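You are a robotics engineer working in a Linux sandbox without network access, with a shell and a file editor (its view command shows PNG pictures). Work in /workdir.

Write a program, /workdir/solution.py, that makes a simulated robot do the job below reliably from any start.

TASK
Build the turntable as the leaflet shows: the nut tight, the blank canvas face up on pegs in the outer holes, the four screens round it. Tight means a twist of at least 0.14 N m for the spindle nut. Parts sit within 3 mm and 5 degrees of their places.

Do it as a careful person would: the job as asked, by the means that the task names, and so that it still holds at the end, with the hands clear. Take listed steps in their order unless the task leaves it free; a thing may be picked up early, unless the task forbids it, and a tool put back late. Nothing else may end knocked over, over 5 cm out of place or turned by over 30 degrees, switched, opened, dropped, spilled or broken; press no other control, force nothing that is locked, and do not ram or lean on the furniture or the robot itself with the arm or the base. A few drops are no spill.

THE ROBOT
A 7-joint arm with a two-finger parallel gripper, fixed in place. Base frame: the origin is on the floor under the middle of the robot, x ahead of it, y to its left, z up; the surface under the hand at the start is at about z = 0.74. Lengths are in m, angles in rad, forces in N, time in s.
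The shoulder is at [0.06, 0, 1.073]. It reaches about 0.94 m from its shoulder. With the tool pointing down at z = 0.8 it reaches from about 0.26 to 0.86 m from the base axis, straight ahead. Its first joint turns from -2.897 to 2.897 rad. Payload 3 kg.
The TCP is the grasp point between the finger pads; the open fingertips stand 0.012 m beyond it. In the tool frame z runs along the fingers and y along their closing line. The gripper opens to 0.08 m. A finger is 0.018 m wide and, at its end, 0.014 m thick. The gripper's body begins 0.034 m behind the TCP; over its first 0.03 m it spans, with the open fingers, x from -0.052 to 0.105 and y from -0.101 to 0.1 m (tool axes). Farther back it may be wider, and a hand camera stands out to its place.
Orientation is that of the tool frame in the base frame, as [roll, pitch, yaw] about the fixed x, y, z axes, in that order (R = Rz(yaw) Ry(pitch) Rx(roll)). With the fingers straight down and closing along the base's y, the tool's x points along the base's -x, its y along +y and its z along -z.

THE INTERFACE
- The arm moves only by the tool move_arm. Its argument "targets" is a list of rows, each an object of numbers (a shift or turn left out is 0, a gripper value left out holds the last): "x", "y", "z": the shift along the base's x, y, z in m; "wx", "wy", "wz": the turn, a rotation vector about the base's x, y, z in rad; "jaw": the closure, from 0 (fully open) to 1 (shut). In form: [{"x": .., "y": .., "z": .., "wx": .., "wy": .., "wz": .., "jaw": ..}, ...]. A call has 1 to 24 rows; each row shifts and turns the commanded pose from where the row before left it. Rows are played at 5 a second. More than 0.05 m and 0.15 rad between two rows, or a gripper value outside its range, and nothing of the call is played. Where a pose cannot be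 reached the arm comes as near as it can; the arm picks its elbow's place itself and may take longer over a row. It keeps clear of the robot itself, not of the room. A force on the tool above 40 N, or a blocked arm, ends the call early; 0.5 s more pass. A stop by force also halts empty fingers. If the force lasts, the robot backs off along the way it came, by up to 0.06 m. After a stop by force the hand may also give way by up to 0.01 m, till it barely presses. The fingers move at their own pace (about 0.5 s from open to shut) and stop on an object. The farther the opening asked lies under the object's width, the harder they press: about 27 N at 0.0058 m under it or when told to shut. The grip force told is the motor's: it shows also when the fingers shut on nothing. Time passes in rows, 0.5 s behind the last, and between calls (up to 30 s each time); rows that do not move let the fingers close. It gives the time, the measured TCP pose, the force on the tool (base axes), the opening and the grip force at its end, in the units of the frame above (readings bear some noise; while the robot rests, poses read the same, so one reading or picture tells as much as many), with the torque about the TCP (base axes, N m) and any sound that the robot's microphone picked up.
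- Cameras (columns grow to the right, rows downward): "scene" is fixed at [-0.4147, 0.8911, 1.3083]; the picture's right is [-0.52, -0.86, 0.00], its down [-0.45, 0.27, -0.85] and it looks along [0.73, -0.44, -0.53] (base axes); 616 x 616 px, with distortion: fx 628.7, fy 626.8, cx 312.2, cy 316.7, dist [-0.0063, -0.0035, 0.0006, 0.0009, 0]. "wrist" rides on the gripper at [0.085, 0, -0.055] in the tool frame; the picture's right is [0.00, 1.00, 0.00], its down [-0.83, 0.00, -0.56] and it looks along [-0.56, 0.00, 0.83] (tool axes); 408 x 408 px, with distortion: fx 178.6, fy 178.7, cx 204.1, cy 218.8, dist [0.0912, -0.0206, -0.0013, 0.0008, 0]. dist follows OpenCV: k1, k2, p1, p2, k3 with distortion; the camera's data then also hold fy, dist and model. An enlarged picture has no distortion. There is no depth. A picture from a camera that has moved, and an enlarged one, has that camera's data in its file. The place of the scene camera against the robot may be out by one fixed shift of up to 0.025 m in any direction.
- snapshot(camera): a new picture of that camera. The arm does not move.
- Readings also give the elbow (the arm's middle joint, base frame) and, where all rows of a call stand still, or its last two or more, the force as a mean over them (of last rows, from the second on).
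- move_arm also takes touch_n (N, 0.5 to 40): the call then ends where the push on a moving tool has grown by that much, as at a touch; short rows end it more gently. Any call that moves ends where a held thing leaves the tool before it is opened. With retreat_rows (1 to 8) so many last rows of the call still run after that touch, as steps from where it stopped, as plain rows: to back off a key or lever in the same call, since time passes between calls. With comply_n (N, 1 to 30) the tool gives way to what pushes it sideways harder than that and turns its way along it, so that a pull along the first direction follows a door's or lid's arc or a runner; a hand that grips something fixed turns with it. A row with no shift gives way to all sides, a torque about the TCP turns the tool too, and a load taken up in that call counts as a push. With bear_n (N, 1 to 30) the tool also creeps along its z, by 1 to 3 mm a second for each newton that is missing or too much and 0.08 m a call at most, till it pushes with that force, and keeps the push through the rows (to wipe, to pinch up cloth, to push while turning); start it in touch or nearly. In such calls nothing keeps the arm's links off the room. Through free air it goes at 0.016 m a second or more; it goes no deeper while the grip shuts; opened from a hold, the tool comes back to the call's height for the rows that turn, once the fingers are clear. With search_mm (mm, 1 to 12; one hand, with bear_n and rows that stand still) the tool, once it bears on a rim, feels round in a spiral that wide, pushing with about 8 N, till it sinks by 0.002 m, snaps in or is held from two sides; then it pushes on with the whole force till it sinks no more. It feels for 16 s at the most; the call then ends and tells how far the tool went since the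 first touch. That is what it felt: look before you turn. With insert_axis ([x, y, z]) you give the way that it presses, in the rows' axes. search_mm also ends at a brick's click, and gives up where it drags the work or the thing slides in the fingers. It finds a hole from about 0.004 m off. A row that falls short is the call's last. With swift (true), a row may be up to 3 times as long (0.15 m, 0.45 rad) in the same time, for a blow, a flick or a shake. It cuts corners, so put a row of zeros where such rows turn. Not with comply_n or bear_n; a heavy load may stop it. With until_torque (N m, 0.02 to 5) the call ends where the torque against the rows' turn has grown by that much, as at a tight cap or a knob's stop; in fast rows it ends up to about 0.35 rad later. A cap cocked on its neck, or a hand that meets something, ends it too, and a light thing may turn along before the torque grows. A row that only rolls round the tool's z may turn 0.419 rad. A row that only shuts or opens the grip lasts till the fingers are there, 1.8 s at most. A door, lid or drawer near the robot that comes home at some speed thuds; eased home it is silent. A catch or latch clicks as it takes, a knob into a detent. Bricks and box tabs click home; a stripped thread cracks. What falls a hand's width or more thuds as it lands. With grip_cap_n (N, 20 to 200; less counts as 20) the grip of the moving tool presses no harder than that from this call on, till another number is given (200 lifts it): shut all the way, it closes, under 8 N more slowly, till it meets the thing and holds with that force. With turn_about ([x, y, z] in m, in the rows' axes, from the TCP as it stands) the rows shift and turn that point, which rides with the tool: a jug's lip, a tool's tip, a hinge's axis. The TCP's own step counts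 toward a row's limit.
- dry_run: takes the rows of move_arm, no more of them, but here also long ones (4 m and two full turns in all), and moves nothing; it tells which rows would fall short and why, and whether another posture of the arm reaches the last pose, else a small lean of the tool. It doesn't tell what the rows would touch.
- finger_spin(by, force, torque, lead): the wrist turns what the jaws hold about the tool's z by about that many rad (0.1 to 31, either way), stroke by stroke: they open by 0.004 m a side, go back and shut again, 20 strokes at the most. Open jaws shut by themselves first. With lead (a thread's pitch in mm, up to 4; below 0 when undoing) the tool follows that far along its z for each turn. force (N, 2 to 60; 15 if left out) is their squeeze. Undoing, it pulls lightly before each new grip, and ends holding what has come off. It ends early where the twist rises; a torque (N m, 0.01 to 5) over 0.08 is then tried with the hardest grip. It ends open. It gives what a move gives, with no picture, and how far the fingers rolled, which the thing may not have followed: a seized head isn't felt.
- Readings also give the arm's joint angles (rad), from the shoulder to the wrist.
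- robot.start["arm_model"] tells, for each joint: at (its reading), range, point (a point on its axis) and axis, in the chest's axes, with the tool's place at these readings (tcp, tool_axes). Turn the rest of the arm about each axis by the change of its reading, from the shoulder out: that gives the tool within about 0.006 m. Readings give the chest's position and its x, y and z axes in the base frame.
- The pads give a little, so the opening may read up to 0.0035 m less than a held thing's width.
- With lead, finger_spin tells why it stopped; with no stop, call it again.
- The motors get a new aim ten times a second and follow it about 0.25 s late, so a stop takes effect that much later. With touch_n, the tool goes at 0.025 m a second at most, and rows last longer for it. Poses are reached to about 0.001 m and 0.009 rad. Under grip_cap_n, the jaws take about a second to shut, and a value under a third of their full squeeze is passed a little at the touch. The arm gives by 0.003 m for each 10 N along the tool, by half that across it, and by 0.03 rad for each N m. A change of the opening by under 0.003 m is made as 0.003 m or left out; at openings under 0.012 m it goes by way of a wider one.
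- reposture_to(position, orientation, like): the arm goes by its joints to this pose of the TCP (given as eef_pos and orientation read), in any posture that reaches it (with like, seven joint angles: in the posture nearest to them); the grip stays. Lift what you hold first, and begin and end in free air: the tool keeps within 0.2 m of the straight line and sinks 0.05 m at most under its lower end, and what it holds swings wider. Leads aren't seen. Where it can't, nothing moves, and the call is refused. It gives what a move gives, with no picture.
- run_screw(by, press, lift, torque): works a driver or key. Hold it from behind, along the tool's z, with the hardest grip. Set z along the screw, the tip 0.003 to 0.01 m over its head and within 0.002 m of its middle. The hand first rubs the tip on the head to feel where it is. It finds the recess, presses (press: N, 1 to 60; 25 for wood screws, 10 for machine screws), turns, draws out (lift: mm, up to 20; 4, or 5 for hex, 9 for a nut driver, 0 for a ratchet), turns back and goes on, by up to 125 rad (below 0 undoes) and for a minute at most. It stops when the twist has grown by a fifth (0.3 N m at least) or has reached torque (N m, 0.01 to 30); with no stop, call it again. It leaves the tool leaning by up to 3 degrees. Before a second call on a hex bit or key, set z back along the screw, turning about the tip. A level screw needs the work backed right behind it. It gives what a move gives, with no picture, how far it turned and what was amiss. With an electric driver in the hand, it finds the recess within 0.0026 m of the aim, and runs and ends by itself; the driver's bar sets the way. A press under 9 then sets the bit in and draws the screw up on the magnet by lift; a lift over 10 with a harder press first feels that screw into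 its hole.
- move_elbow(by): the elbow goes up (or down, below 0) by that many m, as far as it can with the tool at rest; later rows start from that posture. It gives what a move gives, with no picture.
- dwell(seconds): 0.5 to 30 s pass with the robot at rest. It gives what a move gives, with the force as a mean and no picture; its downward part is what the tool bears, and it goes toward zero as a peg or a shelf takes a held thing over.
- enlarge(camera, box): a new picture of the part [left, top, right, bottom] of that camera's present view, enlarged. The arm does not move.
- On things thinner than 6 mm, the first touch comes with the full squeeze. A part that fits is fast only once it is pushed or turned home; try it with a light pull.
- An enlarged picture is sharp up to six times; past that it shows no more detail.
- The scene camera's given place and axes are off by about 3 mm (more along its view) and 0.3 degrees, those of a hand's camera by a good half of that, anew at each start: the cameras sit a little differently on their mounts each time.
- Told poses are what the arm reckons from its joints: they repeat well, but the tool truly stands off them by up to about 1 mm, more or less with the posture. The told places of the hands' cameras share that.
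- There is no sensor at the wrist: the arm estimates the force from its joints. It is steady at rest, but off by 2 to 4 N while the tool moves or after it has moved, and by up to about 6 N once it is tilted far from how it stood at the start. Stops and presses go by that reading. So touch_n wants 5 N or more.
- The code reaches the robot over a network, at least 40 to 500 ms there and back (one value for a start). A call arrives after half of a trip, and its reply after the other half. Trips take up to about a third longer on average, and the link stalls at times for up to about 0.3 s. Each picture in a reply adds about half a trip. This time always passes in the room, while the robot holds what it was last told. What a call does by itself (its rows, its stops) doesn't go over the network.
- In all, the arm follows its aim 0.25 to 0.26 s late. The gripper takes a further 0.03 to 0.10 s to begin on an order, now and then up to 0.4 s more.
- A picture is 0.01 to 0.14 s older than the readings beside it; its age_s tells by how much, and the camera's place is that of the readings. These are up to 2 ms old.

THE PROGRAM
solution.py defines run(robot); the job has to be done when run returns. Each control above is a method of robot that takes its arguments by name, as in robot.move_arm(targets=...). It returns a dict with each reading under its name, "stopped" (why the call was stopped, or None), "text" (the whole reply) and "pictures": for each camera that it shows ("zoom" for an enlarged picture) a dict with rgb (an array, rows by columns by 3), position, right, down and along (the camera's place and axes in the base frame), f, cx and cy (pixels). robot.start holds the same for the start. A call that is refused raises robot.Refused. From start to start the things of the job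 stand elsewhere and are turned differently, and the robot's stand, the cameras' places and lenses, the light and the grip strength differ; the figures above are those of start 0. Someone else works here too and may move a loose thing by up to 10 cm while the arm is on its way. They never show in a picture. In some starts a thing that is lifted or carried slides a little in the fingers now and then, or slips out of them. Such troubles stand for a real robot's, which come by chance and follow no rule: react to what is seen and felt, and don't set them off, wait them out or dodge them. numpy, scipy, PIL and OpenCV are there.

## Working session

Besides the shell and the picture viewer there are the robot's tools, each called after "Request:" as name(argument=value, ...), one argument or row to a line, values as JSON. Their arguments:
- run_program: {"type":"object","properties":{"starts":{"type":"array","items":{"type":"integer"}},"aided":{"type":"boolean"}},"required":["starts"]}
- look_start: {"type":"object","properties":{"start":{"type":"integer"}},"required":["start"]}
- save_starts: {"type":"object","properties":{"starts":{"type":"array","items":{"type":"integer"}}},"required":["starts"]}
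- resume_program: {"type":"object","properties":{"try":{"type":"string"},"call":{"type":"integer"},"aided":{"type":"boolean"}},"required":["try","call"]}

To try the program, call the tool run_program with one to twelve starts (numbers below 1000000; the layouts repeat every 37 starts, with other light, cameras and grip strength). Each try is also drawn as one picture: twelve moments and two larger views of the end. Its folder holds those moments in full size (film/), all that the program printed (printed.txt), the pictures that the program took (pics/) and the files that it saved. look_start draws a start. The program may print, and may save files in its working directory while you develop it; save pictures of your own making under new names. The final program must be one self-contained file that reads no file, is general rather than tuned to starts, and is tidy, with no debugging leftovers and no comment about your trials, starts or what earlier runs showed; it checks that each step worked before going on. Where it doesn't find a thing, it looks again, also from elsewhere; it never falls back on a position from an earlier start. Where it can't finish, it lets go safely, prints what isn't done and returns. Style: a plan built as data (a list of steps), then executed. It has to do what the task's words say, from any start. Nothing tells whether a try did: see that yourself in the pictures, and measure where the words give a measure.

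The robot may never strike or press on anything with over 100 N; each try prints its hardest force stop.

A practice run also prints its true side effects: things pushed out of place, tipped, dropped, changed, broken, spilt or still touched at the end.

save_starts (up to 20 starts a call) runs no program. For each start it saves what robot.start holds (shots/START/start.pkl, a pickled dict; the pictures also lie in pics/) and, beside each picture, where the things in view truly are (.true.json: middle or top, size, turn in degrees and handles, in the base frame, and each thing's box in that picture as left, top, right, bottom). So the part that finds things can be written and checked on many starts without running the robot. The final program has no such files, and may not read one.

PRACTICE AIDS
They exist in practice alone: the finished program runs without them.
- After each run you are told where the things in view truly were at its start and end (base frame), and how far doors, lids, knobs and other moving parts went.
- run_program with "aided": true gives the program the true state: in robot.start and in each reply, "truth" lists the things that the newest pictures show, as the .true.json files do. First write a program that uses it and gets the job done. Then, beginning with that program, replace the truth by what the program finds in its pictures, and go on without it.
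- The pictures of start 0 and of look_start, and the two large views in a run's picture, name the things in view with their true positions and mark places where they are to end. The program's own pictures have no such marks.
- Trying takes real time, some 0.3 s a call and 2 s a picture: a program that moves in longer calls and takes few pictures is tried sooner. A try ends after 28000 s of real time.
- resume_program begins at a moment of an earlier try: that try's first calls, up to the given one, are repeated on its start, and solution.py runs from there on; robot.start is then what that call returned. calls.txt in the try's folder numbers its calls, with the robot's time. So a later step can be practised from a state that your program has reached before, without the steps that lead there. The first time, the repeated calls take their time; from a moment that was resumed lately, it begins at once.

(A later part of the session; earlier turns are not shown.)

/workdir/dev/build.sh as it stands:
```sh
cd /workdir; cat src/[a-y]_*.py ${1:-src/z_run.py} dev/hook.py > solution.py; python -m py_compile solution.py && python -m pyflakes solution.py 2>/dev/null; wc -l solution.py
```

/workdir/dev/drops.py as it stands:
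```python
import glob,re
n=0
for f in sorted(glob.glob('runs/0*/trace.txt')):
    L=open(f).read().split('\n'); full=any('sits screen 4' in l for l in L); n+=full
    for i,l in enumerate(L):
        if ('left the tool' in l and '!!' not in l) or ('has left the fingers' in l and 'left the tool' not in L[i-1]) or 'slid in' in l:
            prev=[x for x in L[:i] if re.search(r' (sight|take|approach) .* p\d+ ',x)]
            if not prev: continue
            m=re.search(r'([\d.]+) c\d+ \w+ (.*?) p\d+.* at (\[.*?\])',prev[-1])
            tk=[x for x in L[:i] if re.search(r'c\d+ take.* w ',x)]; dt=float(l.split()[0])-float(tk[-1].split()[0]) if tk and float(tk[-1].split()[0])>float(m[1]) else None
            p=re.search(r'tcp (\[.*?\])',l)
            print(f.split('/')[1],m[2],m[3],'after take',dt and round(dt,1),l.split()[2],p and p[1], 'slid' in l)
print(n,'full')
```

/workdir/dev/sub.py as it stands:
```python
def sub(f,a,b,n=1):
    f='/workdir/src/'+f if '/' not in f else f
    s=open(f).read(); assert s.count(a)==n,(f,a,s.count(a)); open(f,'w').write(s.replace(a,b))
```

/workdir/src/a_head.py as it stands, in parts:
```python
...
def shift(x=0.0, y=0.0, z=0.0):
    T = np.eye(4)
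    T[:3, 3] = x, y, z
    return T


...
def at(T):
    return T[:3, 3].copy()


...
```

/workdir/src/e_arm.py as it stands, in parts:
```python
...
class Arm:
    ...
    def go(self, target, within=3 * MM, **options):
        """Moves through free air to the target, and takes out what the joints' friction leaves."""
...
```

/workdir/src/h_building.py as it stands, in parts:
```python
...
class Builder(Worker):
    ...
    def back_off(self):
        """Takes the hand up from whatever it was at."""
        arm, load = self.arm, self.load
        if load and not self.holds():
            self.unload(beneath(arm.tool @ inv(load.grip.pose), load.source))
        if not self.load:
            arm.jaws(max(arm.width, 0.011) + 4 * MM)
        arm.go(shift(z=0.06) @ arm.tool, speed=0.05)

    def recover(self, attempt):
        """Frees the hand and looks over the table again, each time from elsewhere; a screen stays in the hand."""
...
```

```bash
cd /workdir && PYTHONPATH=dev python - <<'E'
from sub import sub
sub('h_building.py','''        """Takes the hand up from whatever it was at."""''','''        """Takes the hand up from whatever it was at, as far as the joints let it."""''')
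sub('h_building.py','''        arm.go(shift(z=0.06) @ arm.tool, speed=0.05)

    def recover''','''        arm.go(shift(z=0.06) @ arm.tool, within=0.05, speed=0.05)

    def recover''')
E
python dev/drops.py 2>&1 | cut -c1-170 | tail -50
```

```text
018_start20 orange arm [0.6498 0.0676 0.7396] after take 1.8 reposture_to [0.5243 0.2336 0.8381] False
024_start20 screen 4 [-0.043   0.7474  0.7463] after take 54.8 move_arm [0.2177 0.2848 0.951 ] False
026_start8 yellow arm [0.5951 0.1521 0.7403] after take None move_arm [0.5718 0.1172 0.7838] False
026_start8 yellow arm [0.5909 0.1501 0.7395] after take 3.9 reposture_to [0.4474 0.2978 0.8599] False
027_start12 collar [0.5193 0.0805 0.7398] after take 4.6 reposture_to [0.4775 0.277  0.8489] False
027_start2 slide ring [0.5166 0.2446 0.7405] after take None move_arm [0.517  0.2448 0.7846] False
027_start2 slide ring [0.5216 0.246  0.7412] after take 4.3 reposture_to [0.4587 0.465  0.8884] False
027_start9 screen 2 [0.49   0.5434 0.746 ] after take None !! None True
027_start9 screen 2 [0.492  0.5418 0.7462] after take None !! None True
028_start15 hub [0.521  0.2154 0.74  ] after take None move_arm [0.5207 0.215  0.7884] False
028_start2 slide ring [0.5162 0.2459 0.7403] after take 18.8 move_arm [0.4579 0.4609 0.7866] False
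028_start5 hub [0.4819 0.2536 0.7407] after take None move_arm [0.4817 0.253  0.7888] False
028_start5 hub [0.4805 0.2562 0.7407] after take None move_arm [0.4812 0.2558 0.7874] False
028_start5 hub [0.4797 0.2572 0.7409] after take 4.6 move_arm [0.4795 0.2573 0.8182] False
028_start5 hub [0.4745 0.2581 0.7406] after take 6.0 reposture_to [0.3723 0.4108 0.8775] False
028_start8 hub [0.4061 0.1802 0.7399] after take 4.8 reposture_to [0.4077 0.2181 0.8562] False
028_start8 hub [0.4066 0.2038 0.7402] after take 4.8 reposture_to [0.3489 0.398  0.8826] False
029_start51 orange arm [0.5569 0.2091 0.7414] after take None move_arm [0.544  0.1696 0.7837] False
029_start51 nut [0.6552 0.1502 0.7434] after take 50.1 move_arm [0.2934 0.5187 0.872 ] False
029_start51 peg 4 [0.5653 0.0711 0.7641] after take 13.4 reposture_to [0.4574 0.34   0.895 ] False
029_start58 slide ring [0.6211 0.0486 0.7401] after take 2.9 move_arm [0.621  0.049  0.8143] False
029_start59 rack [0.0625 0.7121 0.7456] after take None move_arm [0.019  0.6906 0.8709] False
029_start59 rack [0.0626 0.7121 0.7454] after take None !! None True
032_start51 peg 1 [0.5929 0.4579 0.7632] after take 2.8 move_arm [0.5925 0.4582 0.829 ] False
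032_start64 collar [0.868  0.1876 0.7397] after take 2.3 move_arm [0.8678 0.1874 0.8149] False
033_start85 hub [0.4393 0.2783 0.7406] after take None move_arm [0.4391 0.2781 0.7885] False
034_start90 yellow arm [0.5633 0.1199 0.7401] after take 4.5 reposture_to [0.4034 0.3168 0.8839] False
034_start90 collar [ 0.6336 -0.0679  0.7408] after take 4.3 reposture_to [0.5673 0.1987 0.867 ] False
034_start90 rack [0.0985 0.6768 0.746 ] after take None !! None True
034_start95 slide ring [0.6214 0.0484 0.7398] after take 6.6 reposture_to [0.3811 0.5323 0.8867] False
034_start98 rack [0.4985 0.4108 0.7459] after take None move_arm [0.4521 0.3942 0.8713] False
036_start101 collar [0.8689 0.1878 0.7397] after take 3.1 move_arm [0.868  0.1876 0.8148] False
036_start101 peg 2 [0.5279 0.1202 0.7632] after take None !! None False
036_start102 slide ring [0.6354 0.4615 0.7407] after take 6.0 move_arm [0.2774 0.512  0.8659] False
036_start102 slide ring [0.2859 0.5064 0.7543] after take 9.9 move_arm [0.3218 0.4718 0.8419] False
036_start102 orange arm [0.5493 0.2061 0.7399] after take 4.7 reposture_to [0.4569 0.3246 0.8673] False
036_start102 nut [0.6104 0.0271 0.7403] after take None move_arm [0.6111 0.0271 0.7858] False
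036_start103 slide ring [0.3948 0.1519 0.7413] after take 4.1 reposture_to [0.3893 0.2338 0.8288] False
036_start104 rack [0.0632 0.7828 0.746 ] after take None !! None True
036_start106 yellow arm [0.5429 0.1125 0.7403] after take None move_arm [0.5078 0.0897 0.785 ] False
036_start93 orange arm [0.5008 0.1262 0.7401] after take 2.1 move_arm [0.4713 0.0968 0.845 ] False
036_start93 rack [-0.0092  0.7134  0.7462] after take None move_arm [0.0575 0.7121 0.8718] False
036_start93 rack [-0.0094  0.7127  0.7457] after take None !! None True
043_start102 orange arm [0.5491 0.2063 0.7397] after take 2.1 move_arm [0.5138 0.1842 0.8313] False
043_start216 peg 3 [ 0.8598 -0.3905  0.7627] after take 4.7 reposture_to [ 0.8106 -0.3475  0.8262] False
043_start238 peg 4 [0.7585 0.3321 0.7637] after take 3.6 reposture_to [0.713  0.3783 0.8485] False
043_start238 peg 4 [0.6985 0.4105 0.7524] after take 9.4 move_arm [0.5269 0.1367 0.7855] False
73 full
```

```bash
cd /workdir && sh dev/build.sh && python -c "import ast;ast.parse(open('solution.py').read())"
```

```text
2099 solution.py
```

Request:
run_program(
  starts=[333,334,335,336,337,338,339,340,341,342],
)

```text
start 333: the program ran to its end; ended at 1008 s after 601 calls; force stops 1, the hardest at 40 N; side effects: none; picture: runs/049_start333/film.png
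truly, at the start (base frame, m): turntable base middle [0.369, 0.457, 0.776], turned -46.0 degrees; slide ring middle [0.48, 0.196, 0.746], turned -50.0 degrees; hub middle [0.51, 0.266, 0.756], turned -142.0 degrees; yellow arm middle [0.525, 0.147, 0.747], turned 45.0 degrees; orange arm middle [0.581, 0.132, 0.747], turned 45.0 degrees; brass collar middle [0.653, 0.103, 0.744], turned -114.0 degrees; canvas peg middle [0.399, 0.215, 0.763], turned -146.0 degrees; canvas peg middle [0.39, 0.159, 0.763], turned 123.0 degrees; canvas peg middle [0.735, 0.268, 0.752], turned 136.0 degrees; canvas peg middle [0.614, -0.034, 0.763], turned -145.0 degrees; blank canvas middle [0.179, 0.596, 0.798], turned -45.0 degrees; splash screen middle [0.028, 0.747, 0.799], turned 45.0 degrees; splash screen middle [0.05, 0.725, 0.799], turned 45.0 degrees; splash screen middle [0.074, 0.701, 0.799], turned 45.0 degrees; splash screen middle [0.095, 0.68, 0.799], turned 45.0 degrees; spindle nut middle [0.609, 0.044, 0.748], turned 77.0 degrees
truly, at the end (base frame, m): turntable base middle [0.369, 0.457, 0.776], turned -46.0 degrees; slide ring middle [0.368, 0.457, 0.76], turned -30.0 degrees; hub middle [0.369, 0.457, 0.782], turned -45.0 degrees; yellow arm middle [0.369, 0.457, 0.787], turned 44.0 degrees; orange arm middle [0.369, 0.457, 0.787], turned 135.0 degrees; brass collar middle [0.369, 0.457, 0.798], turned -85.0 degrees; canvas peg middle [0.312, 0.401, 0.804], turned -177.0 degrees; canvas peg middle [0.425, 0.4, 0.804], turned -147.0 degrees; canvas peg middle [0.313, 0.514, 0.804], turned -69.0 degrees; canvas peg middle [0.426, 0.513, 0.804], turned -146.0 degrees; blank canvas middle [0.134, 0.366, 0.749], turned -97.0 degrees; splash screen middle [0.028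, 0.747, 0.799], turned 45.0 degrees; splash screen middle [0.05, 0.725, 0.799], turned 45.0 degrees; splash screen middle [0.074, 0.701, 0.799], turned 45.0 degrees; splash screen middle [0.095, 0.68, 0.799], turned 45.0 degrees; spindle nut middle [0.369, 0.457, 0.812], turned 94.0 degrees
canvas on the pegs: a move ended early: stopped in row 14: the force on the tool passed its limit at 40 N (the readings are from after the stop); the commanded pose is now the measured one
canvas on the pegs: there is no way to take the canvas
canvas on the pegs: there is no way to take the canvas
canvas on the pegs: there is no way to take the canvas
canvas on the pegs: there is no way to take the canvas
Not done: canvas on the pegs; canvas between the cones; cross still square; find the screens; screen 1 in its slots; screen 2 in its slots; screen 3 in its slots; screen 4 in its slots; last look

start 334: the program ran to its end; ended at 975 s after 628 calls; force stops 0; side effects: none; picture: runs/049_start334/film.png
truly, at the start (base frame, m): turntable base middle [0.28, 0.485, 0.776], turned -45.0 degrees; slide ring middle [0.403, 0.31, 0.746], turned 32.0 degrees; hub middle [0.552, 0.473, 0.756], turned -133.0 degrees; yellow arm middle [0.702, 0.401, 0.747], turned 155.0 degrees; orange arm middle [0.428, 0.227, 0.747], turned 32.0 degrees; brass collar middle [0.686, 0.23, 0.744], turned -163.0 degrees; canvas peg middle [0.415, 0.631, 0.763], turned 156.0 degrees; canvas peg middle [0.598, 0.412, 0.752], turned 104.0 degrees; canvas peg middle [0.598, 0.333, 0.772], turned -45.0 degrees; canvas peg middle [0.492, 0.162, 0.763], turned -62.0 degrees; blank canvas middle [0.108, 0.667, 0.798], turned -45.0 degrees; splash screen middle [-0.043, 0.818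, 0.799], turned 45.0 degrees; splash screen middle [-0.02, 0.795, 0.799], turned 45.0 degrees; splash screen middle [0.004, 0.771, 0.799], turned 45.0 degrees; splash screen middle [0.025, 0.75, 0.799], turned 45.0 degrees; spindle nut middle [0.533, 0.189, 0.748], turned -122.0 degrees
truly, at the end (base frame, m): turntable base middle [0.28, 0.485, 0.776], turned -45.0 degrees; slide ring middle [0.28, 0.485, 0.76], turned 30.0 degrees; hub middle [0.279, 0.485, 0.782], turned 135.0 degrees; yellow arm middle [0.279, 0.485, 0.787], turned 45.0 degrees; orange arm middle [0.28, 0.485, 0.787], turned -46.0 degrees; canvas peg middle [0.224, 0.542, 0.804], turned -145.0 degrees; canvas peg middle [0.336, 0.542, 0.804], turned -154.0 degrees; canvas peg middle [0.336, 0.427, 0.804], turned 90.0 degrees; canvas peg middle [0.223, 0.429, 0.804], turned 13.0 degrees; blank canvas middle [0.28, 0.484, 0.822], turned -135.0 degrees; splash screen middle [0.191, 0.398, 0.807], turned 135.0 degrees; splash screen middle [0.368, 0.397, 0.807], turned 45.0 degrees; splash screen middle [0.194, 0.574, 0.807], turned 45.0 degrees; splash screen middle [0.368, 0.572, 0.807], turned 135.0 degrees; leaflet middle [0.528, 0.737, 0.873], turned -37.0 degrees

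start 335: the program ran to its end; ended at 965 s after 670 calls; force stops 0; side effects: none; picture: runs/049_start335/film.png
truly, at the start (base frame, m): turntable base middle [0.458, 0.461, 0.776], turned -46.0 degrees; slide ring middle [0.516, 0.245, 0.746], turned 52.0 degrees; hub middle [0.887, 0.174, 0.756], turned 130.0 degrees; yellow arm middle [0.655, 0.222, 0.747], turned 37.0 degrees; orange arm middle [0.677, 0.161, 0.747], turned 45.0 degrees; brass collar middle [0.704, 0.069, 0.744], turned 163.0 degrees; canvas peg middle [0.595, 0.257, 0.763], turned -134.0 degrees; canvas peg middle [0.736, 0.336, 0.772], turned -45.0 degrees; canvas peg middle [0.774, 0.298, 0.772], turned -45.0 degrees; canvas peg middle [0.734, 0.133, 0.763], turned 70.0 degrees; blank canvas middle [0.285, 0.631, 0.798], turned -45.0 degrees; splash screen middle [0.134, 0.783, 0.799], turned 45.0 degrees; splash screen middle [0.156, 0.76, 0.799], turned 45.0 degrees; splash screen middle [0.18, 0.736, 0.799], turned 45.0 degrees; splash screen middle [0.202, 0.715, 0.799], turned 45.0 degrees; spindle nut middle [0.75, 0.041, 0.748], turned 29.0 degrees
truly, at the end (base frame, m): turntable base middle [0.458, 0.461, 0.776], turned -46.0 degrees; slide ring middle [0.458, 0.461, 0.76], turned 87.0 degrees; hub middle [0.458, 0.461, 0.782], turned -137.0 degrees; yellow arm middle [0.457, 0.461, 0.787], turned 44.0 degrees; orange arm middle [0.458, 0.461, 0.787], turned 134.0 degrees; canvas peg middle [0.399, 0.406, 0.804], turned -106.0 degrees; canvas peg middle [0.402, 0.519, 0.804], turned 91.0 degrees; canvas peg middle [0.513, 0.403, 0.804], turned 90.0 degrees; canvas peg middle [0.515, 0.517, 0.804], turned 129.0 degrees; blank canvas middle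 [0.458, 0.461, 0.822], turned -136.0 degrees; splash screen middle [0.368, 0.376, 0.807], turned 134.0 degrees; splash screen middle [0.547, 0.547, 0.807], turned 134.0 degrees; splash screen middle [0.544, 0.372, 0.807], turned 44.0 degrees; splash screen middle [0.373, 0.551, 0.807], turned 44.0 degrees; leaflet middle [0.67, 0.714, 0.873], turned -37.0 degrees
peg 4 in an outer hole: there is no way to take the peg 4

start 336: the program ran to its end; ended at 1369 s after 701 calls; force stops 0; side effects: none; picture: runs/049_start336/film.png
truly, at the start (base frame, m): turntable base middle [0.343, 0.47, 0.776], turned -42.0 degrees; slide ring middle [0.467, 0.301, 0.746], turned -106.0 degrees; hub middle [0.543, 0.163, 0.756], turned 49.0 degrees; yellow arm middle [0.622, 0.143, 0.747], turned 42.0 degrees; orange arm middle [0.426, 0.136, 0.747], turned 132.0 degrees; brass collar middle [0.641, 0.039, 0.744], turned -16.0 degrees; canvas peg middle [0.469, 0.276, 0.763], turned 29.0 degrees; canvas peg middle [0.595, 0.336, 0.772], turned -45.0 degrees; canvas peg middle [0.689, 0.345, 0.752], turned -43.0 degrees; canvas peg middle [0.694, 0.371, 0.763], turned -76.0 degrees; blank canvas middle [0.144, 0.631, 0.798], turned -45.0 degrees; splash screen middle [-0.008, 0.783, 0.799], turned 45.0 degrees; splash screen middle [0.015, 0.76, 0.799], turned 45.0 degrees; splash screen middle [0.039, 0.736, 0.799], turned 45.0 degrees; splash screen middle [0.06, 0.715, 0.799], turned 45.0 degrees; spindle nut middle [0.805, 0.265, 0.748], turned -147.0 degrees
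truly, at the end (base frame, m): turntable base middle [0.343, 0.47, 0.776], turned -42.0 degrees; yellow arm middle [0.343, 0.469, 0.787], turned 49.0 degrees; orange arm middle [0.343, 0.469, 0.787], turned 139.0 degrees; canvas peg middle [0.291, 0.409, 0.804], turned 34.0 degrees; canvas peg middle [0.395, 0.531, 0.804], turned 7.0 degrees; canvas peg middle [0.282, 0.522, 0.804], turned 152.0 degrees; canvas peg middle [0.403, 0.416, 0.804], turned -29.0 degrees; blank canvas middle [0.343, 0.469, 0.822], turned -131.0 degrees; splash screen middle [0.26, 0.377, 0.807], turned 138.0 degrees; splash screen middle [0.435, 0.386, 0.807], turned 48.0 degrees; splash screen middle [0.251, 0.553, 0.807], turned 48.0 degrees; splash screen middle [0.427, 0.561, 0.807], turned -42.0 degrees; leaflet middle [0.579, 0.675, 0.873], turned -53.0 degrees
hub on the ring: the hub is not where it was

start 337: the program ran to its end; ended at 1105 s after 741 calls; force stops 0; side effects: none; picture: runs/049_start337/film.png
truly, at the start (base frame, m): turntable base middle [0.632, 0.078, 0.776], turned -178.0 degrees; slide ring middle [0.488, -0.119, 0.746], turned 9.0 degrees; hub middle [0.563, -0.12, 0.756], turned -101.0 degrees; yellow arm middle [0.516, -0.191, 0.747], turned 4.0 degrees; orange arm middle [0.515, -0.342, 0.747], turned -100.0 degrees; brass collar middle [0.794, -0.357, 0.744], turned -172.0 degrees; canvas peg middle [0.777, -0.17, 0.763], turned 166.0 degrees; canvas peg middle [0.641, -0.124, 0.763], turned 125.0 degrees; canvas peg middle [0.708, -0.237, 0.772], turned -90.0 degrees; canvas peg middle [0.587, -0.308, 0.763], turned 106.0 degrees; blank canvas middle [0.598, 0.345, 0.798], turned -90.0 degrees; splash screen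 middle [0.598, 0.559, 0.799], turned 0.0 degrees; splash screen middle [0.598, 0.527, 0.799], turned 0.0 degrees; splash screen middle [0.598, 0.493, 0.799], turned 0.0 degrees; splash screen middle [0.598, 0.463, 0.799], turned 0.0 degrees; spindle nut middle [0.596, -0.39, 0.748], turned 152.0 degrees
truly, at the end (base frame, m): turntable base middle [0.632, 0.078, 0.776], turned -178.0 degrees; yellow arm middle [0.631, 0.078, 0.787], turned 4.0 degrees; orange arm middle [0.631, 0.078, 0.787], turned -87.0 degrees; canvas peg middle [0.627, 0.158, 0.804], turned -145.0 degrees; canvas peg middle [0.551, 0.073, 0.804], turned 52.0 degrees; canvas peg middle [0.635, -0.002, 0.804], turned 4.0 degrees; canvas peg middle [0.711, 0.084, 0.804], turned 170.0 degrees; blank canvas middle [0.631, 0.078, 0.822], turned -176.0 degrees; splash screen middle [0.508, 0.074, 0.807], turned 92.0 degrees; splash screen middle [0.638, -0.046, 0.807], turned 2.0 degrees; splash screen middle [0.756, 0.083, 0.807], turned 92.0 degrees; splash screen middle [0.628, 0.202, 0.807], turned 2.0 degrees; leaflet middle [0.932, 0.19, 0.873], turned -98.0 degrees
slide ring on the spindle: a move ended early: stopped in row 3: the held thing left the tool; the commanded pose is now the measured one
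hub on the ring: a move ended early: the held thing left the tool; the commanded pose is now the measured one

start 338: the program ran to its end; ended at 1149 s after 714 calls; force stops 0; side effects: none; picture: runs/049_start338/film.png
truly, at the start (base frame, m): turntable base middle [0.356, 0.426, 0.776], turned -45.0 degrees; slide ring middle [0.565, 0.195, 0.746], turned -70.0 degrees; hub middle [0.482, 0.254, 0.756], turned 135.0 degrees; yellow arm middle [0.797, 0.236, 0.747], turned 105.0 degrees; orange arm middle [0.596, 0.137, 0.747], turned 47.0 degrees; brass collar middle [0.524, 0.137, 0.744], turned 149.0 degrees; canvas peg middle [0.451, 0.589, 0.763], turned -69.0 degrees; canvas peg middle [0.669, 0.366, 0.752], turned -51.0 degrees; canvas peg middle [0.386, 0.17, 0.763], turned -59.0 degrees; canvas peg middle [0.654, -0.003, 0.763], turned 3.0 degrees; blank canvas middle [0.179, 0.596, 0.798], turned -45.0 degrees; splash screen middle [0.028, 0.747, 0.799], turned 45.0 degrees; splash screen middle [0.05, 0.725, 0.799], turned 45.0 degrees; splash screen middle [0.074, 0.701, 0.799], turned 45.0 degrees; splash screen middle [0.095, 0.68, 0.799], turned 45.0 degrees; spindle nut middle [0.65, 0.095, 0.748], turned 74.0 degrees
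truly, at the end (base frame, m): turntable base middle [0.355, 0.426, 0.776], turned -45.0 degrees; yellow arm middle [0.355, 0.426, 0.787], turned 45.0 degrees; orange arm middle [0.355, 0.426, 0.787], turned 134.0 degrees; canvas peg middle [0.298, 0.37, 0.804], turned -54.0 degrees; canvas peg middle [0.41, 0.368, 0.804], turned 103.0 degrees; canvas peg middle [0.299, 0.484, 0.804], turned -31.0 degrees; canvas peg middle [0.411, 0.483, 0.804], turned -28.0 degrees; blank canvas middle [0.354, 0.426, 0.822], turned -136.0 degrees; splash screen middle [0.267, 0.339, 0.807], turned 135.0 degrees; splash screen middle [0.443, 0.339, 0.807], turned 45.0 degrees; splash screen middle [0.267, 0.514, 0.807], turned 45.0 degrees; splash screen middle [0.443, 0.514, 0.807], turned -45.0 degrees; leaflet middle [0.616, 0.638, 0.873], turned -43.0 degrees
slide ring on the spindle: the slide ring is not where it was

start 339: the program ran to its end; ended at 992 s after 635 calls; force stops 0; side effects: none; picture: runs/049_start339/film.png
truly, at the start (base frame, m): turntable base middle [0.384, 0.401, 0.776], turned -45.0 degrees; slide ring middle [0.596, 0.456, 0.746], turned 56.0 degrees; hub middle [0.717, 0.016, 0.756], turned -9.0 degrees; yellow arm middle [0.754, 0.405, 0.747], turned 108.0 degrees; orange arm middle [0.655, 0.151, 0.747], turned -129.0 degrees; brass collar middle [0.52, 0.147, 0.744], turned -78.0 degrees; canvas peg middle [0.583, 0.26, 0.763], turned -99.0 degrees; canvas peg middle [0.612, 0.316, 0.763], turned 23.0 degrees; canvas peg middle [0.739, 0.262, 0.772], turned -45.0 degrees; canvas peg middle [0.713, 0.131, 0.763], turned 112.0 degrees; blank canvas middle [0.25, 0.596, 0.798], turned -45.0 degrees; splash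 screen middle [0.098, 0.747, 0.799], turned 45.0 degrees; splash screen middle [0.121, 0.725, 0.799], turned 45.0 degrees; splash screen middle [0.145, 0.701, 0.799], turned 45.0 degrees; splash screen middle [0.166, 0.68, 0.799], turned 45.0 degrees; spindle nut middle [0.804, 0.071, 0.748], turned 142.0 degrees
truly, at the end (base frame, m): turntable base middle [0.384, 0.401, 0.776], turned -45.0 degrees; yellow arm middle [0.384, 0.401, 0.787], turned 46.0 degrees; orange arm middle [0.384, 0.401, 0.787], turned -45.0 degrees; canvas peg middle [0.441, 0.344, 0.804], turned -113.0 degrees; canvas peg middle [0.328, 0.343, 0.804], turned 85.0 degrees; canvas peg middle [0.327, 0.457, 0.804], turned 90.0 degrees; canvas peg middle [0.439, 0.458, 0.804], turned 143.0 degrees; blank canvas middle [0.384, 0.401, 0.822], turned -134.0 degrees; splash screen middle [0.297, 0.313, 0.807], turned 136.0 degrees; splash screen middle [0.472, 0.314, 0.807], turned 45.0 degrees; splash screen middle [0.295, 0.488, 0.807], turned 45.0 degrees; splash screen middle [0.471, 0.489, 0.807], turned -45.0 degrees; leaflet middle [0.596, 0.718, 0.873], turned -35.0 degrees

start 340: the program ran to its end; ended at 349 s after 257 calls; force stops 0; side effects: none; picture: runs/049_start340/film.png
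truly, at the start (base frame, m): turntable base middle [0.361, 0.401, 0.776], turned -44.0 degrees; slide ring middle [0.513, 0.26, 0.746], turned -145.0 degrees; hub middle [0.811, 0.342, 0.756], turned -107.0 degrees; yellow arm middle [0.543, 0.174, 0.747], turned 42.0 degrees; orange arm middle [0.571, 0.126, 0.747], turned 45.0 degrees; brass collar middle [0.737, 0.154, 0.744], turned 122.0 degrees; canvas peg middle [0.622, 0.417, 0.763], turned 10.0 degrees; canvas peg middle [0.728, 0.444, 0.763], turned 28.0 degrees; canvas peg middle [0.561, 0.048, 0.763], turned 26.0 degrees; canvas peg middle [0.612, 0.079, 0.763], turned -95.0 degrees; blank canvas middle [0.179, 0.596, 0.798], turned -45.0 degrees; splash screen middle [0.028, 0.747, 0.799], turned 45.0 degrees; splash screen middle [0.05, 0.725, 0.799], turned 45.0 degrees; splash screen middle [0.074, 0.701, 0.799], turned 45.0 degrees; splash screen middle [0.095, 0.68, 0.799], turned 45.0 degrees; spindle nut middle [0.646, 0.113, 0.748], turned -131.0 degrees
truly, at the end (base frame, m): turntable base middle [0.361, 0.401, 0.776], turned -44.0 degrees; slide ring middle [0.361, 0.401, 0.76], turned -119.0 degrees; hub middle [0.888, 0.336, 0.756], turned -106.0 degrees; yellow arm middle [0.543, 0.174, 0.747], turned 42.0 degrees; orange arm middle [0.571, 0.126, 0.747], turned 45.0 degrees; brass collar middle [0.737, 0.154, 0.744], turned 122.0 degrees; canvas peg middle [0.622, 0.417, 0.763], turned 10.0 degrees; canvas peg middle [0.728, 0.444, 0.763], turned 28.0 degrees; canvas peg middle [0.561, 0.048, 0.763], turned 26.0 degrees; canvas peg middle [0.612, 0.079, 0.763], turned -95.0 degrees; blank canvas middle [0.179, 0.596, 0.798], turned -45.0 degrees; splash screen middle [0.028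, 0.747, 0.799], turned 45.0 degrees; splash screen middle [0.05, 0.725, 0.799], turned 45.0 degrees; splash screen middle [0.074, 0.701, 0.799], turned 45.0 degrees; splash screen middle [0.095, 0.68, 0.799], turned 45.0 degrees; spindle nut middle [0.646, 0.113, 0.748], turned -131.0 degrees
hub on the ring: the hub is not where it was
hub on the ring: the hand cannot get to where it would look from
hub on the ring: the hand cannot get to where it would look from
hub on the ring: the hand cannot get to where it would look from
hub on the ring: the hand cannot get to where it would look from
Not done: hub on the ring; yellow arm in the hub; orange arm across it; collar on the cross; nut tight; measure the base after the nut; peg 1 in an outer hole; peg 2 in an outer hole; peg 3 in an outer hole; peg 4 in an outer hole; cross square to the base; canvas on the pegs; canvas between the cones; cross still square; find the screens; screen 1 in its slots; screen 2 in its slots; screen 3 in its slots; screen 4 in its slots; last look

start 341: the program ran to its end; ended at 941 s after 600 calls; force stops 0; side effects: none; picture: runs/049_start341/film.png
truly, at the start (base frame, m): turntable base middle [0.336, 0.42, 0.776], turned -43.0 degrees; slide ring middle [0.458, 0.266, 0.746], turned 23.0 degrees; hub middle [0.408, 0.18, 0.756], turned -17.0 degrees; yellow arm middle [0.598, 0.153, 0.747], turned 57.0 degrees; orange arm middle [0.811, 0.243, 0.747], turned 75.0 degrees; brass collar middle [0.533, 0.362, 0.744], turned 66.0 degrees; canvas peg middle [0.626, 0.394, 0.763], turned 62.0 degrees; canvas peg middle [0.711, 0.377, 0.763], turned 113.0 degrees; canvas peg middle [0.697, 0.285, 0.763], turned 36.0 degrees; canvas peg middle [0.572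, 0.001, 0.763], turned -149.0 degrees; blank canvas middle [0.179, 0.596, 0.798], turned -45.0 degrees; splash screen middle [0.028, 0.747, 0.799], turned 45.0 degrees; splash screen middle [0.05, 0.725, 0.799], turned 45.0 degrees; splash screen middle [0.074, 0.701, 0.799], turned 45.0 degrees; splash screen middle [0.095, 0.68, 0.799], turned 45.0 degrees; spindle nut middle [0.659, 0.06, 0.748], turned -160.0 degrees
truly, at the end (base frame, m): turntable base middle [0.336, 0.42, 0.776], turned -43.0 degrees; yellow arm middle [0.337, 0.42, 0.787], turned 45.0 degrees; orange arm middle [0.337, 0.42, 0.787], turned 134.0 degrees; canvas peg middle [0.28, 0.363, 0.804], turned 90.0 degrees; canvas peg middle [0.281, 0.477, 0.804], turned 97.0 degrees; canvas peg middle [0.392, 0.362, 0.804], turned 127.0 degrees; canvas peg middle [0.393, 0.477, 0.804], turned -101.0 degrees; blank canvas middle [0.337, 0.42, 0.822], turned -135.0 degrees; splash screen middle [0.251, 0.33, 0.807], turned 137.0 degrees; splash screen middle [0.247, 0.505, 0.807], turned 47.0 degrees; splash screen middle [0.427, 0.335, 0.807], turned 47.0 degrees; splash screen middle [0.421, 0.511, 0.807], turned -43.0 degrees; leaflet middle [0.589, 0.693, 0.873], turned -38.0 degrees

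start 342: the program ran to its end; ended at 985 s after 684 calls; force stops 1, the hardest at 40 N; side effects: none; picture: runs/049_start342/film.png
truly, at the start (base frame, m): turntable base middle [0.538, 0.147, 0.776], turned 88.0 degrees; slide ring middle [0.342, -0.089, 0.746], turned -84.0 degrees; hub middle [0.467, -0.089, 0.756], turned -20.0 degrees; yellow arm middle [0.783, -0.288, 0.747], turned 157.0 degrees; orange arm middle [0.437, -0.2, 0.747], turned -5.0 degrees; brass collar middle [0.341, 0.0, 0.744], turned -174.0 degrees; canvas peg middle [0.347, 0.113, 0.763], turned 13.0 degrees; canvas peg middle [0.717, -0.166, 0.763], turned -111.0 degrees; canvas peg middle [0.608, -0.187, 0.772], turned -90.0 degrees; canvas peg middle [0.449, -0.27, 0.763], turned 154.0 degrees; blank canvas middle [0.498, 0.395, 0.798], turned -90.0 degrees; splash screen middle [0.498, 0.609, 0.799], turned 0.0 degrees; splash screen middle [0.498, 0.577, 0.799], turned 0.0 degrees; splash screen middle [0.498, 0.543, 0.799], turned 0.0 degrees; splash screen middle [0.498, 0.513, 0.799], turned 0.0 degrees; spindle nut middle [0.38, -0.331, 0.748], turned 1.0 degrees
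truly, at the end (base frame, m): turntable base middle [0.538, 0.147, 0.776], turned 88.0 degrees; slide ring middle [0.539, 0.147, 0.76], turned -77.0 degrees; hub middle [0.538, 0.147, 0.782], turned -4.0 degrees; yellow arm middle [0.538, 0.147, 0.787], turned 177.0 degrees; orange arm middle [0.538, 0.146, 0.787], turned 86.0 degrees; brass collar middle [0.538, 0.147, 0.798], turned -162.0 degrees; canvas peg middle [0.533, 0.067, 0.804], turned 88.0 degrees; canvas peg middle [0.458, 0.151, 0.804], turned -25.0 degrees; canvas peg middle [0.618, 0.142, 0.804], turned -93.0 degrees; canvas peg middle [0.608, 0.12, 0.766], turned 155.0 degrees; blank canvas middle [0.498, 0.395, 0.798], turned -90.0 degrees; splash screen middle [0.498, 0.609, 0.799], turned 0.0 degrees; splash screen middle [0.498, 0.577, 0.799], turned 0.0 degrees; splash screen middle [0.498, 0.543, 0.799], turned 0.0 degrees; splash screen middle [0.498, 0.513, 0.799], turned 0.0 degrees; spindle nut middle [0.538, 0.147, 0.812], turned 64.0 degrees
peg 1 in an outer hole: the peg 1 is not where it was
peg 2 in an outer hole: a move ended early: the held thing left the tool; the commanded pose is now the measured one
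peg 4 in an outer hole: the peg 4 is not found
peg 4 in an outer hole: the peg 4 is not found
peg 4 in an outer hole: the peg 4 is not found
peg 4 in an outer hole: the peg 4 is not found
peg 4 in an outer hole: the peg 4 is not found
Not done: peg 4 in an outer hole; cross square to the base; canvas on the pegs; canvas between the cones; cross still square; find the screens; screen 1 in its slots; screen 2 in its slots; screen 3 in its slots; screen 4 in its slots; last look
```

```bash
cd /workdir; grep -n -E "canvas|Refused|stopped|heard" runs/049_start333/trace.txt | tail -22 | cut -c1-250; grep -c Refused runs/049*/trace.txt
```

```text
1:  27.4 c41 look_over_table canvas[0.178 0.595] leaflet[0.474 0.669] holder[0.65 0.28] rack[0.06  0.713] yellow arm[0.525 0.146] orange arm[0.581 0.131] hub[0.509 0.265] slide ring[0.479 0.195] nut[0.609 0.043] collar[0.653 0.103] peg 1[0.399 0.214]
47: 153.3 c108     move_arm {'stopped': 'stopped in row 14: the force on the tool changed by as much '} tcp [0.3693 0.4576 0.7859] F [-0.8, 0.4, 3.0] w 0.058
73: 196.1 c138     move_arm {'stopped': 'stopped in row 11: the force on the tool changed by as much '} tcp [0.339  0.4283 0.7949] F [-0.6, 0.8, 3.3] w 0.0237
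95: 237.0 c168     move_arm {'stopped': 'stopped in row 9: the force on the tool changed by as much a'} tcp [0.3982 0.4265 0.8016] F [-0.3, -0.3, 4.0] w 0.0232
97: 239.6 c169     move_arm {'stopped': 'stopped in row 3: it sank and bears again, or is held from t', 'the tool went since the first touch': [0.0006, 0.0003, -0.0067]} tcp [0.3989 0.427  0.7946] F [-0.8, 0.1, 2.1] w 0.0232
117: 284.9 c199     move_arm {'stopped': 'stopped in row 7: the force on the tool changed by as much a'} tcp [0.3697 0.457  0.8088] F [-1.3, 0.9, 1.5] w 0.0265
134: 330.4 c236     move_arm {'stopped': 'stopped in row 3: the force on the tool changed by as much a'} tcp [0.3688 0.4569 0.8275] F [-0.9, -0.5, 3.2] w 0.029
138: 491.8 c239     finger_spin {'stopped': 'the twist at the wrist rose to the torque asked for', 'fingers rolled': 3.648, 'strokes': 4} tcp [0.3688 0.457  0.8213] F [-1.7, 0.4, 0.3] w 0.0455
199: 696.6 c365     move_arm {'stopped': 'stopped in row 8: the force on the tool changed by as much a'} tcp [0.4748 0.1919 0.7544] F [-1.1, 0.6, 3.6] w 0.0225
217: 768.3 c416 sight canvas p129 sh 0.91 d [ 0.8  0.2 -1. ] [-0. -0. -0.] at [0.1784 0.596  0.789 ] 
218: 768.3 c416 sight canvas p129 sh 0.91 d [ 0.8  0.2 -1. ] [-0. -0. -0.] at [0.1784 0.596  0.789 ] 
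219: 770.4 c418 sight canvas p130 sh 0.90 d [-0.1  0.  -1. ] [-0. -0.  0.] at [0.1783 0.5959 0.789 ] 
220: 770.4 c418 sight canvas p130 sh 0.90 d [-0.1  0.  -1. ] [-0. -0.  0.] at [0.1783 0.5959 0.789 ] 
221: 770.4 c418 sight canvas p130 sh 0.91 d [ 0.1  0.  -1.1] [-0. -0. -0.] at [0.1784 0.596  0.7889] 
222: 780.5 c422     move_arm {'stopped': 'stopped in row 14: the force on the tool passed its limit at'} tcp [0.1738 0.522  0.8268] F [-0.4, 0.4, 3.7] w 0.0221
223: 780.5 c422 !! take_canvas a move ended early: stopped in row 14: the force on the tool passed its limit at 40 N (the readings are from after the stop); the commanded pose is now the measured one
224: 788.8 c426     reposture_to {'heard': 'thud'} tcp [0.0206 0.4482 1.1953] F [0.6, 0.3, 1.8] w 0.0251
226: 807.3 c457 look_over_table leaflet[0.474 0.669] holder[0.65 0.28] rack[0.06  0.713] stand[0.178 0.596] canvas(A)[0.147 0.364 0.743]
232: 863.1 c501 look_over_table leaflet[0.474 0.669] holder[0.65 0.28] rack[0.06  0.713] stand[0.178 0.596] canvas(A)[0.135 0.365 0.742]
238: 921.1 c545 look_over_table leaflet[0.474 0.669] holder[0.65 0.28] rack[0.06  0.713] stand[0.178 0.596] canvas(A)[0.135 0.365 0.742]
244: 975.9 c589 look_over_table leaflet[0.474 0.669] holder[0.65 0.28] rack[0.06  0.713] stand[0.178 0.596] canvas(A)[0.135 0.365 0.742]
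runs/049_start333/trace.txt:0
runs/049_start334/trace.txt:0
runs/049_start335/trace.txt:0
runs/049_start336/trace.txt:0
runs/049_start337/trace.txt:0
runs/049_start338/trace.txt:0
runs/049_start339/trace.txt:0
runs/049_start340/trace.txt:0
runs/049_start341/trace.txt:0
runs/049_start342/trace.txt:1
```

View /workdir/runs/049_start333/film.png

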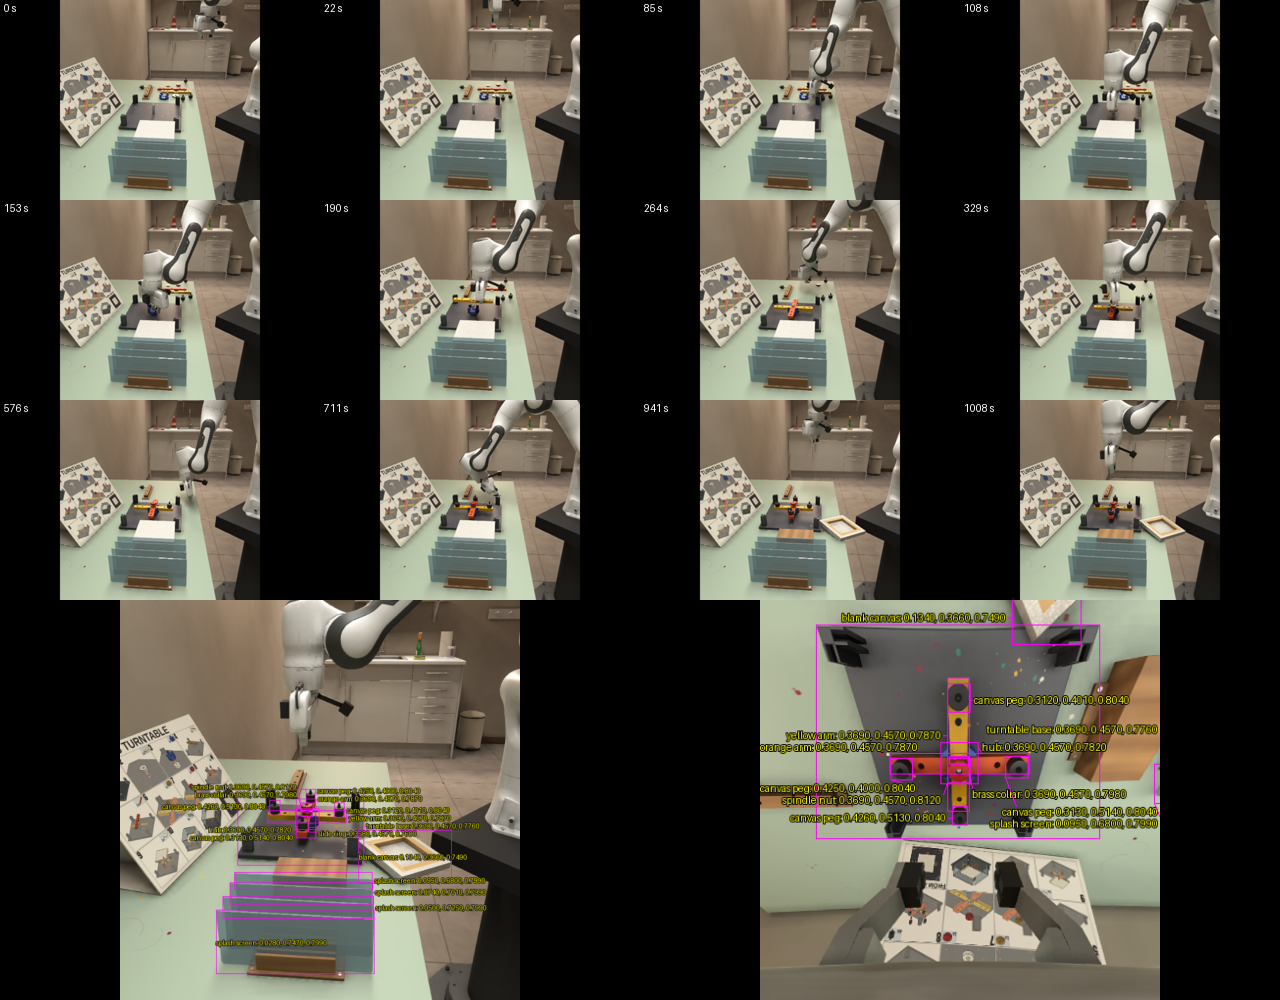

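```bash
cd /workdir && grep -n -E "look_over|Refused|stopped|heard|!!|take " runs/049_start342/trace.txt | tail -24 | cut -c1-290; echo; grep -n -E "look_over|Refused|stopped|heard|!!|take " runs/049_start340/trace.txt | cut -c1-330 | head -5
```

```text
91: 244.4 c189 take collar lean -12 cost 2.7 w 0.0264 F 21.9
97: 263.5 c204     move_arm {'stopped': 'stopped in row 7: the force on the tool changed by as much a'} tcp [0.5397 0.1469 0.8095] F [0.4, 0.8, 1.0] w 0.0267
108: 287.8 c227 take nut lean 0 cost 0.5 w 0.0285 F 21.9
114: 303.3 c241     move_arm {'stopped': 'stopped in row 2: the force on the tool passed its limit at '} tcp [0.5387 0.1467 0.8286] F [0.1, 0.5, 0.4] w 0.0285
116: 309.0 c242     move_arm {'stopped': 'stopped in row 3: it sank and bears again, or is held from t', 'the tool went since the first touch': [-0.0001, -0.0001, -0.0001]} tcp [0.5383 0.1468 0.828 ] F [0.7, 1.2, 0.8] w 0.0285
122: 321.2 c254     move_arm {'stopped': 'stopped in row 3: the force on the tool changed by as much a'} tcp [0.5384 0.1468 0.8281] F [-0.4, 0.3, 0.5] w 0.0285
126: 465.4 c257     finger_spin {'stopped': 'the twist at the wrist rose to the torque asked for', 'fingers rolled': 1.937, 'strokes': 3} tcp [0.5388 0.1468 0.8223] F [0.2, -0.5, -0.1] w 0.0446
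135: 484.8 c270 !! take the peg 1 is not where it was
137: 502.8 c304 look_over_table leaflet[0.766 0.126] holder[ 0.609 -0.161] rack[0.498 0.563] stand[0.498 0.396] canvas[0.498 0.396] peg 1[ 0.609 -0.187] peg 2[ 0.449 -0.27 ] peg 3[ 0.717 -0.166] peg 4(L)[0.375 0.193]
150: 559.1 c332 take peg 1 lean 0 cost 2.3 w 0.0232 F 21.6
165: 612.6 c367 take peg 2 lean 0 cost 0.3 w 0.0232 F 22.3
166: 616.8 c369     reposture_to {'stopped': 'the held thing left the tool; the commanded pose is now the '} tcp [0.5044 0.0532 0.8875] F [0.1, 6.7, 0.7] w 0.0
167: 616.8 c369 !! travel a move ended early: the held thing left the tool; the commanded pose is now the measured one
169: 634.7 c403 look_over_table leaflet[0.766 0.126] holder[ 0.609 -0.161] rack[0.498 0.563] stand[0.498 0.396] canvas[0.498 0.396] peg 2[ 0.717 -0.166] peg 3(L)[0.375 0.193]
180: 688.2 c423 take peg 2 lean 0 cost 0.4 w 0.0229 F 22.1
194: 716.3 c446     move_arm {'stopped': 'stopped in row 7: the force on the tool changed by as much a'} tcp [0.3816 0.1898 0.776 ] F [-0.8, 1.4, 0.8] w 0.0
201: 737.4 c459 take peg 3 lean -180 cost 6.1 w 0.0462 F 21.9
202: 740.4 c460     Refused reposture_to it found no way there; nothing moved [0.592 0.103 0.878] [ 0.5   0.26 -0.29  2.35  0.98  0.39 -0.47] from [1.504, 0.246, -0.436, 2.597, 2.068, -0.476, -0.707]
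205: 759.8 c473     move_arm {'stopped': 'stopped in row 8: the force on the tool changed by as much a'} tcp [ 0.4211 -0.3006  0.7588] F [-1.8, 0.3, 1.9] w 0.0462
213: 777.3 c487 take peg 3 lean 50 cost 0.3 w 0.0229 F 21.5
223: 821.4 c541 look_over_table leaflet[0.766 0.126] holder[ 0.609 -0.161] rack[0.498 0.563] stand[0.498 0.396] canvas[0.498 0.396]
229: 863.8 c584 look_over_table leaflet[0.766 0.126] holder[ 0.609 -0.161] rack[0.498 0.563] stand[0.498 0.396] canvas[0.498 0.396]
235: 911.6 c627 look_over_table leaflet[0.766 0.126] holder[ 0.609 -0.161] rack[0.498 0.563] stand[0.498 0.396] canvas[0.498 0.396]
241: 958.6 c672 look_over_table leaflet[0.766 0.126] holder[ 0.609 -0.161] rack[0.498 0.563] stand[0.498 0.396] canvas[0.498 0.396]

1:  19.6 c42 look_over_table canvas[0.178 0.594] leaflet[0.463 0.643] holder[0.649 0.279] rack[0.061 0.711] yellow arm[0.542 0.173] orange arm[0.569 0.125] hub[0.809 0.341] slide ring[0.511 0.259] nut[0.644 0.112] collar[0.735 0.153] peg 1[0.559 0.048] peg 2[0.61  0.079] peg 3[0.621 0.415] peg 4[0.726 0.442] stand[0.178 0.594]
15:  67.4 c61 take slide ring lean 0 cost 0.1 w 0.04 F 32.0
29: 101.2 c91 !! take the hub is not where it was
30: 123.2 c126 look_over_table leaflet[0.463 0.643] holder[0.649 0.279] rack[0.061 0.711] stand[0.178 0.594] canvas[0.178 0.594] yellow arm[0.543 0.173] orange arm[0.571 0.125] nut[0.644 0.112] collar[0.735 0.153] peg 1[0.559 0.048] peg 2[0.61  0.079] peg 3[0.621 0.415] peg 4[0.728 0.443] hub[0.886 0.335]
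34: 181.3 c166 look_over_table leaflet[0.463 0.643] holder[0.649 0.279] rack[0.061 0.711] stand[0.178 0.594] canvas[0.178 0.594] yellow arm[0.543 0.173] orange arm[0.571 0.125] nut[0.644 0.112] collar[0.735 0.153] peg 1[0.61  0.079] peg 2[0.559 0.048] peg 3[0.621 0.415] peg 4[0.728 0.443] hub[0.886 0.335]
```

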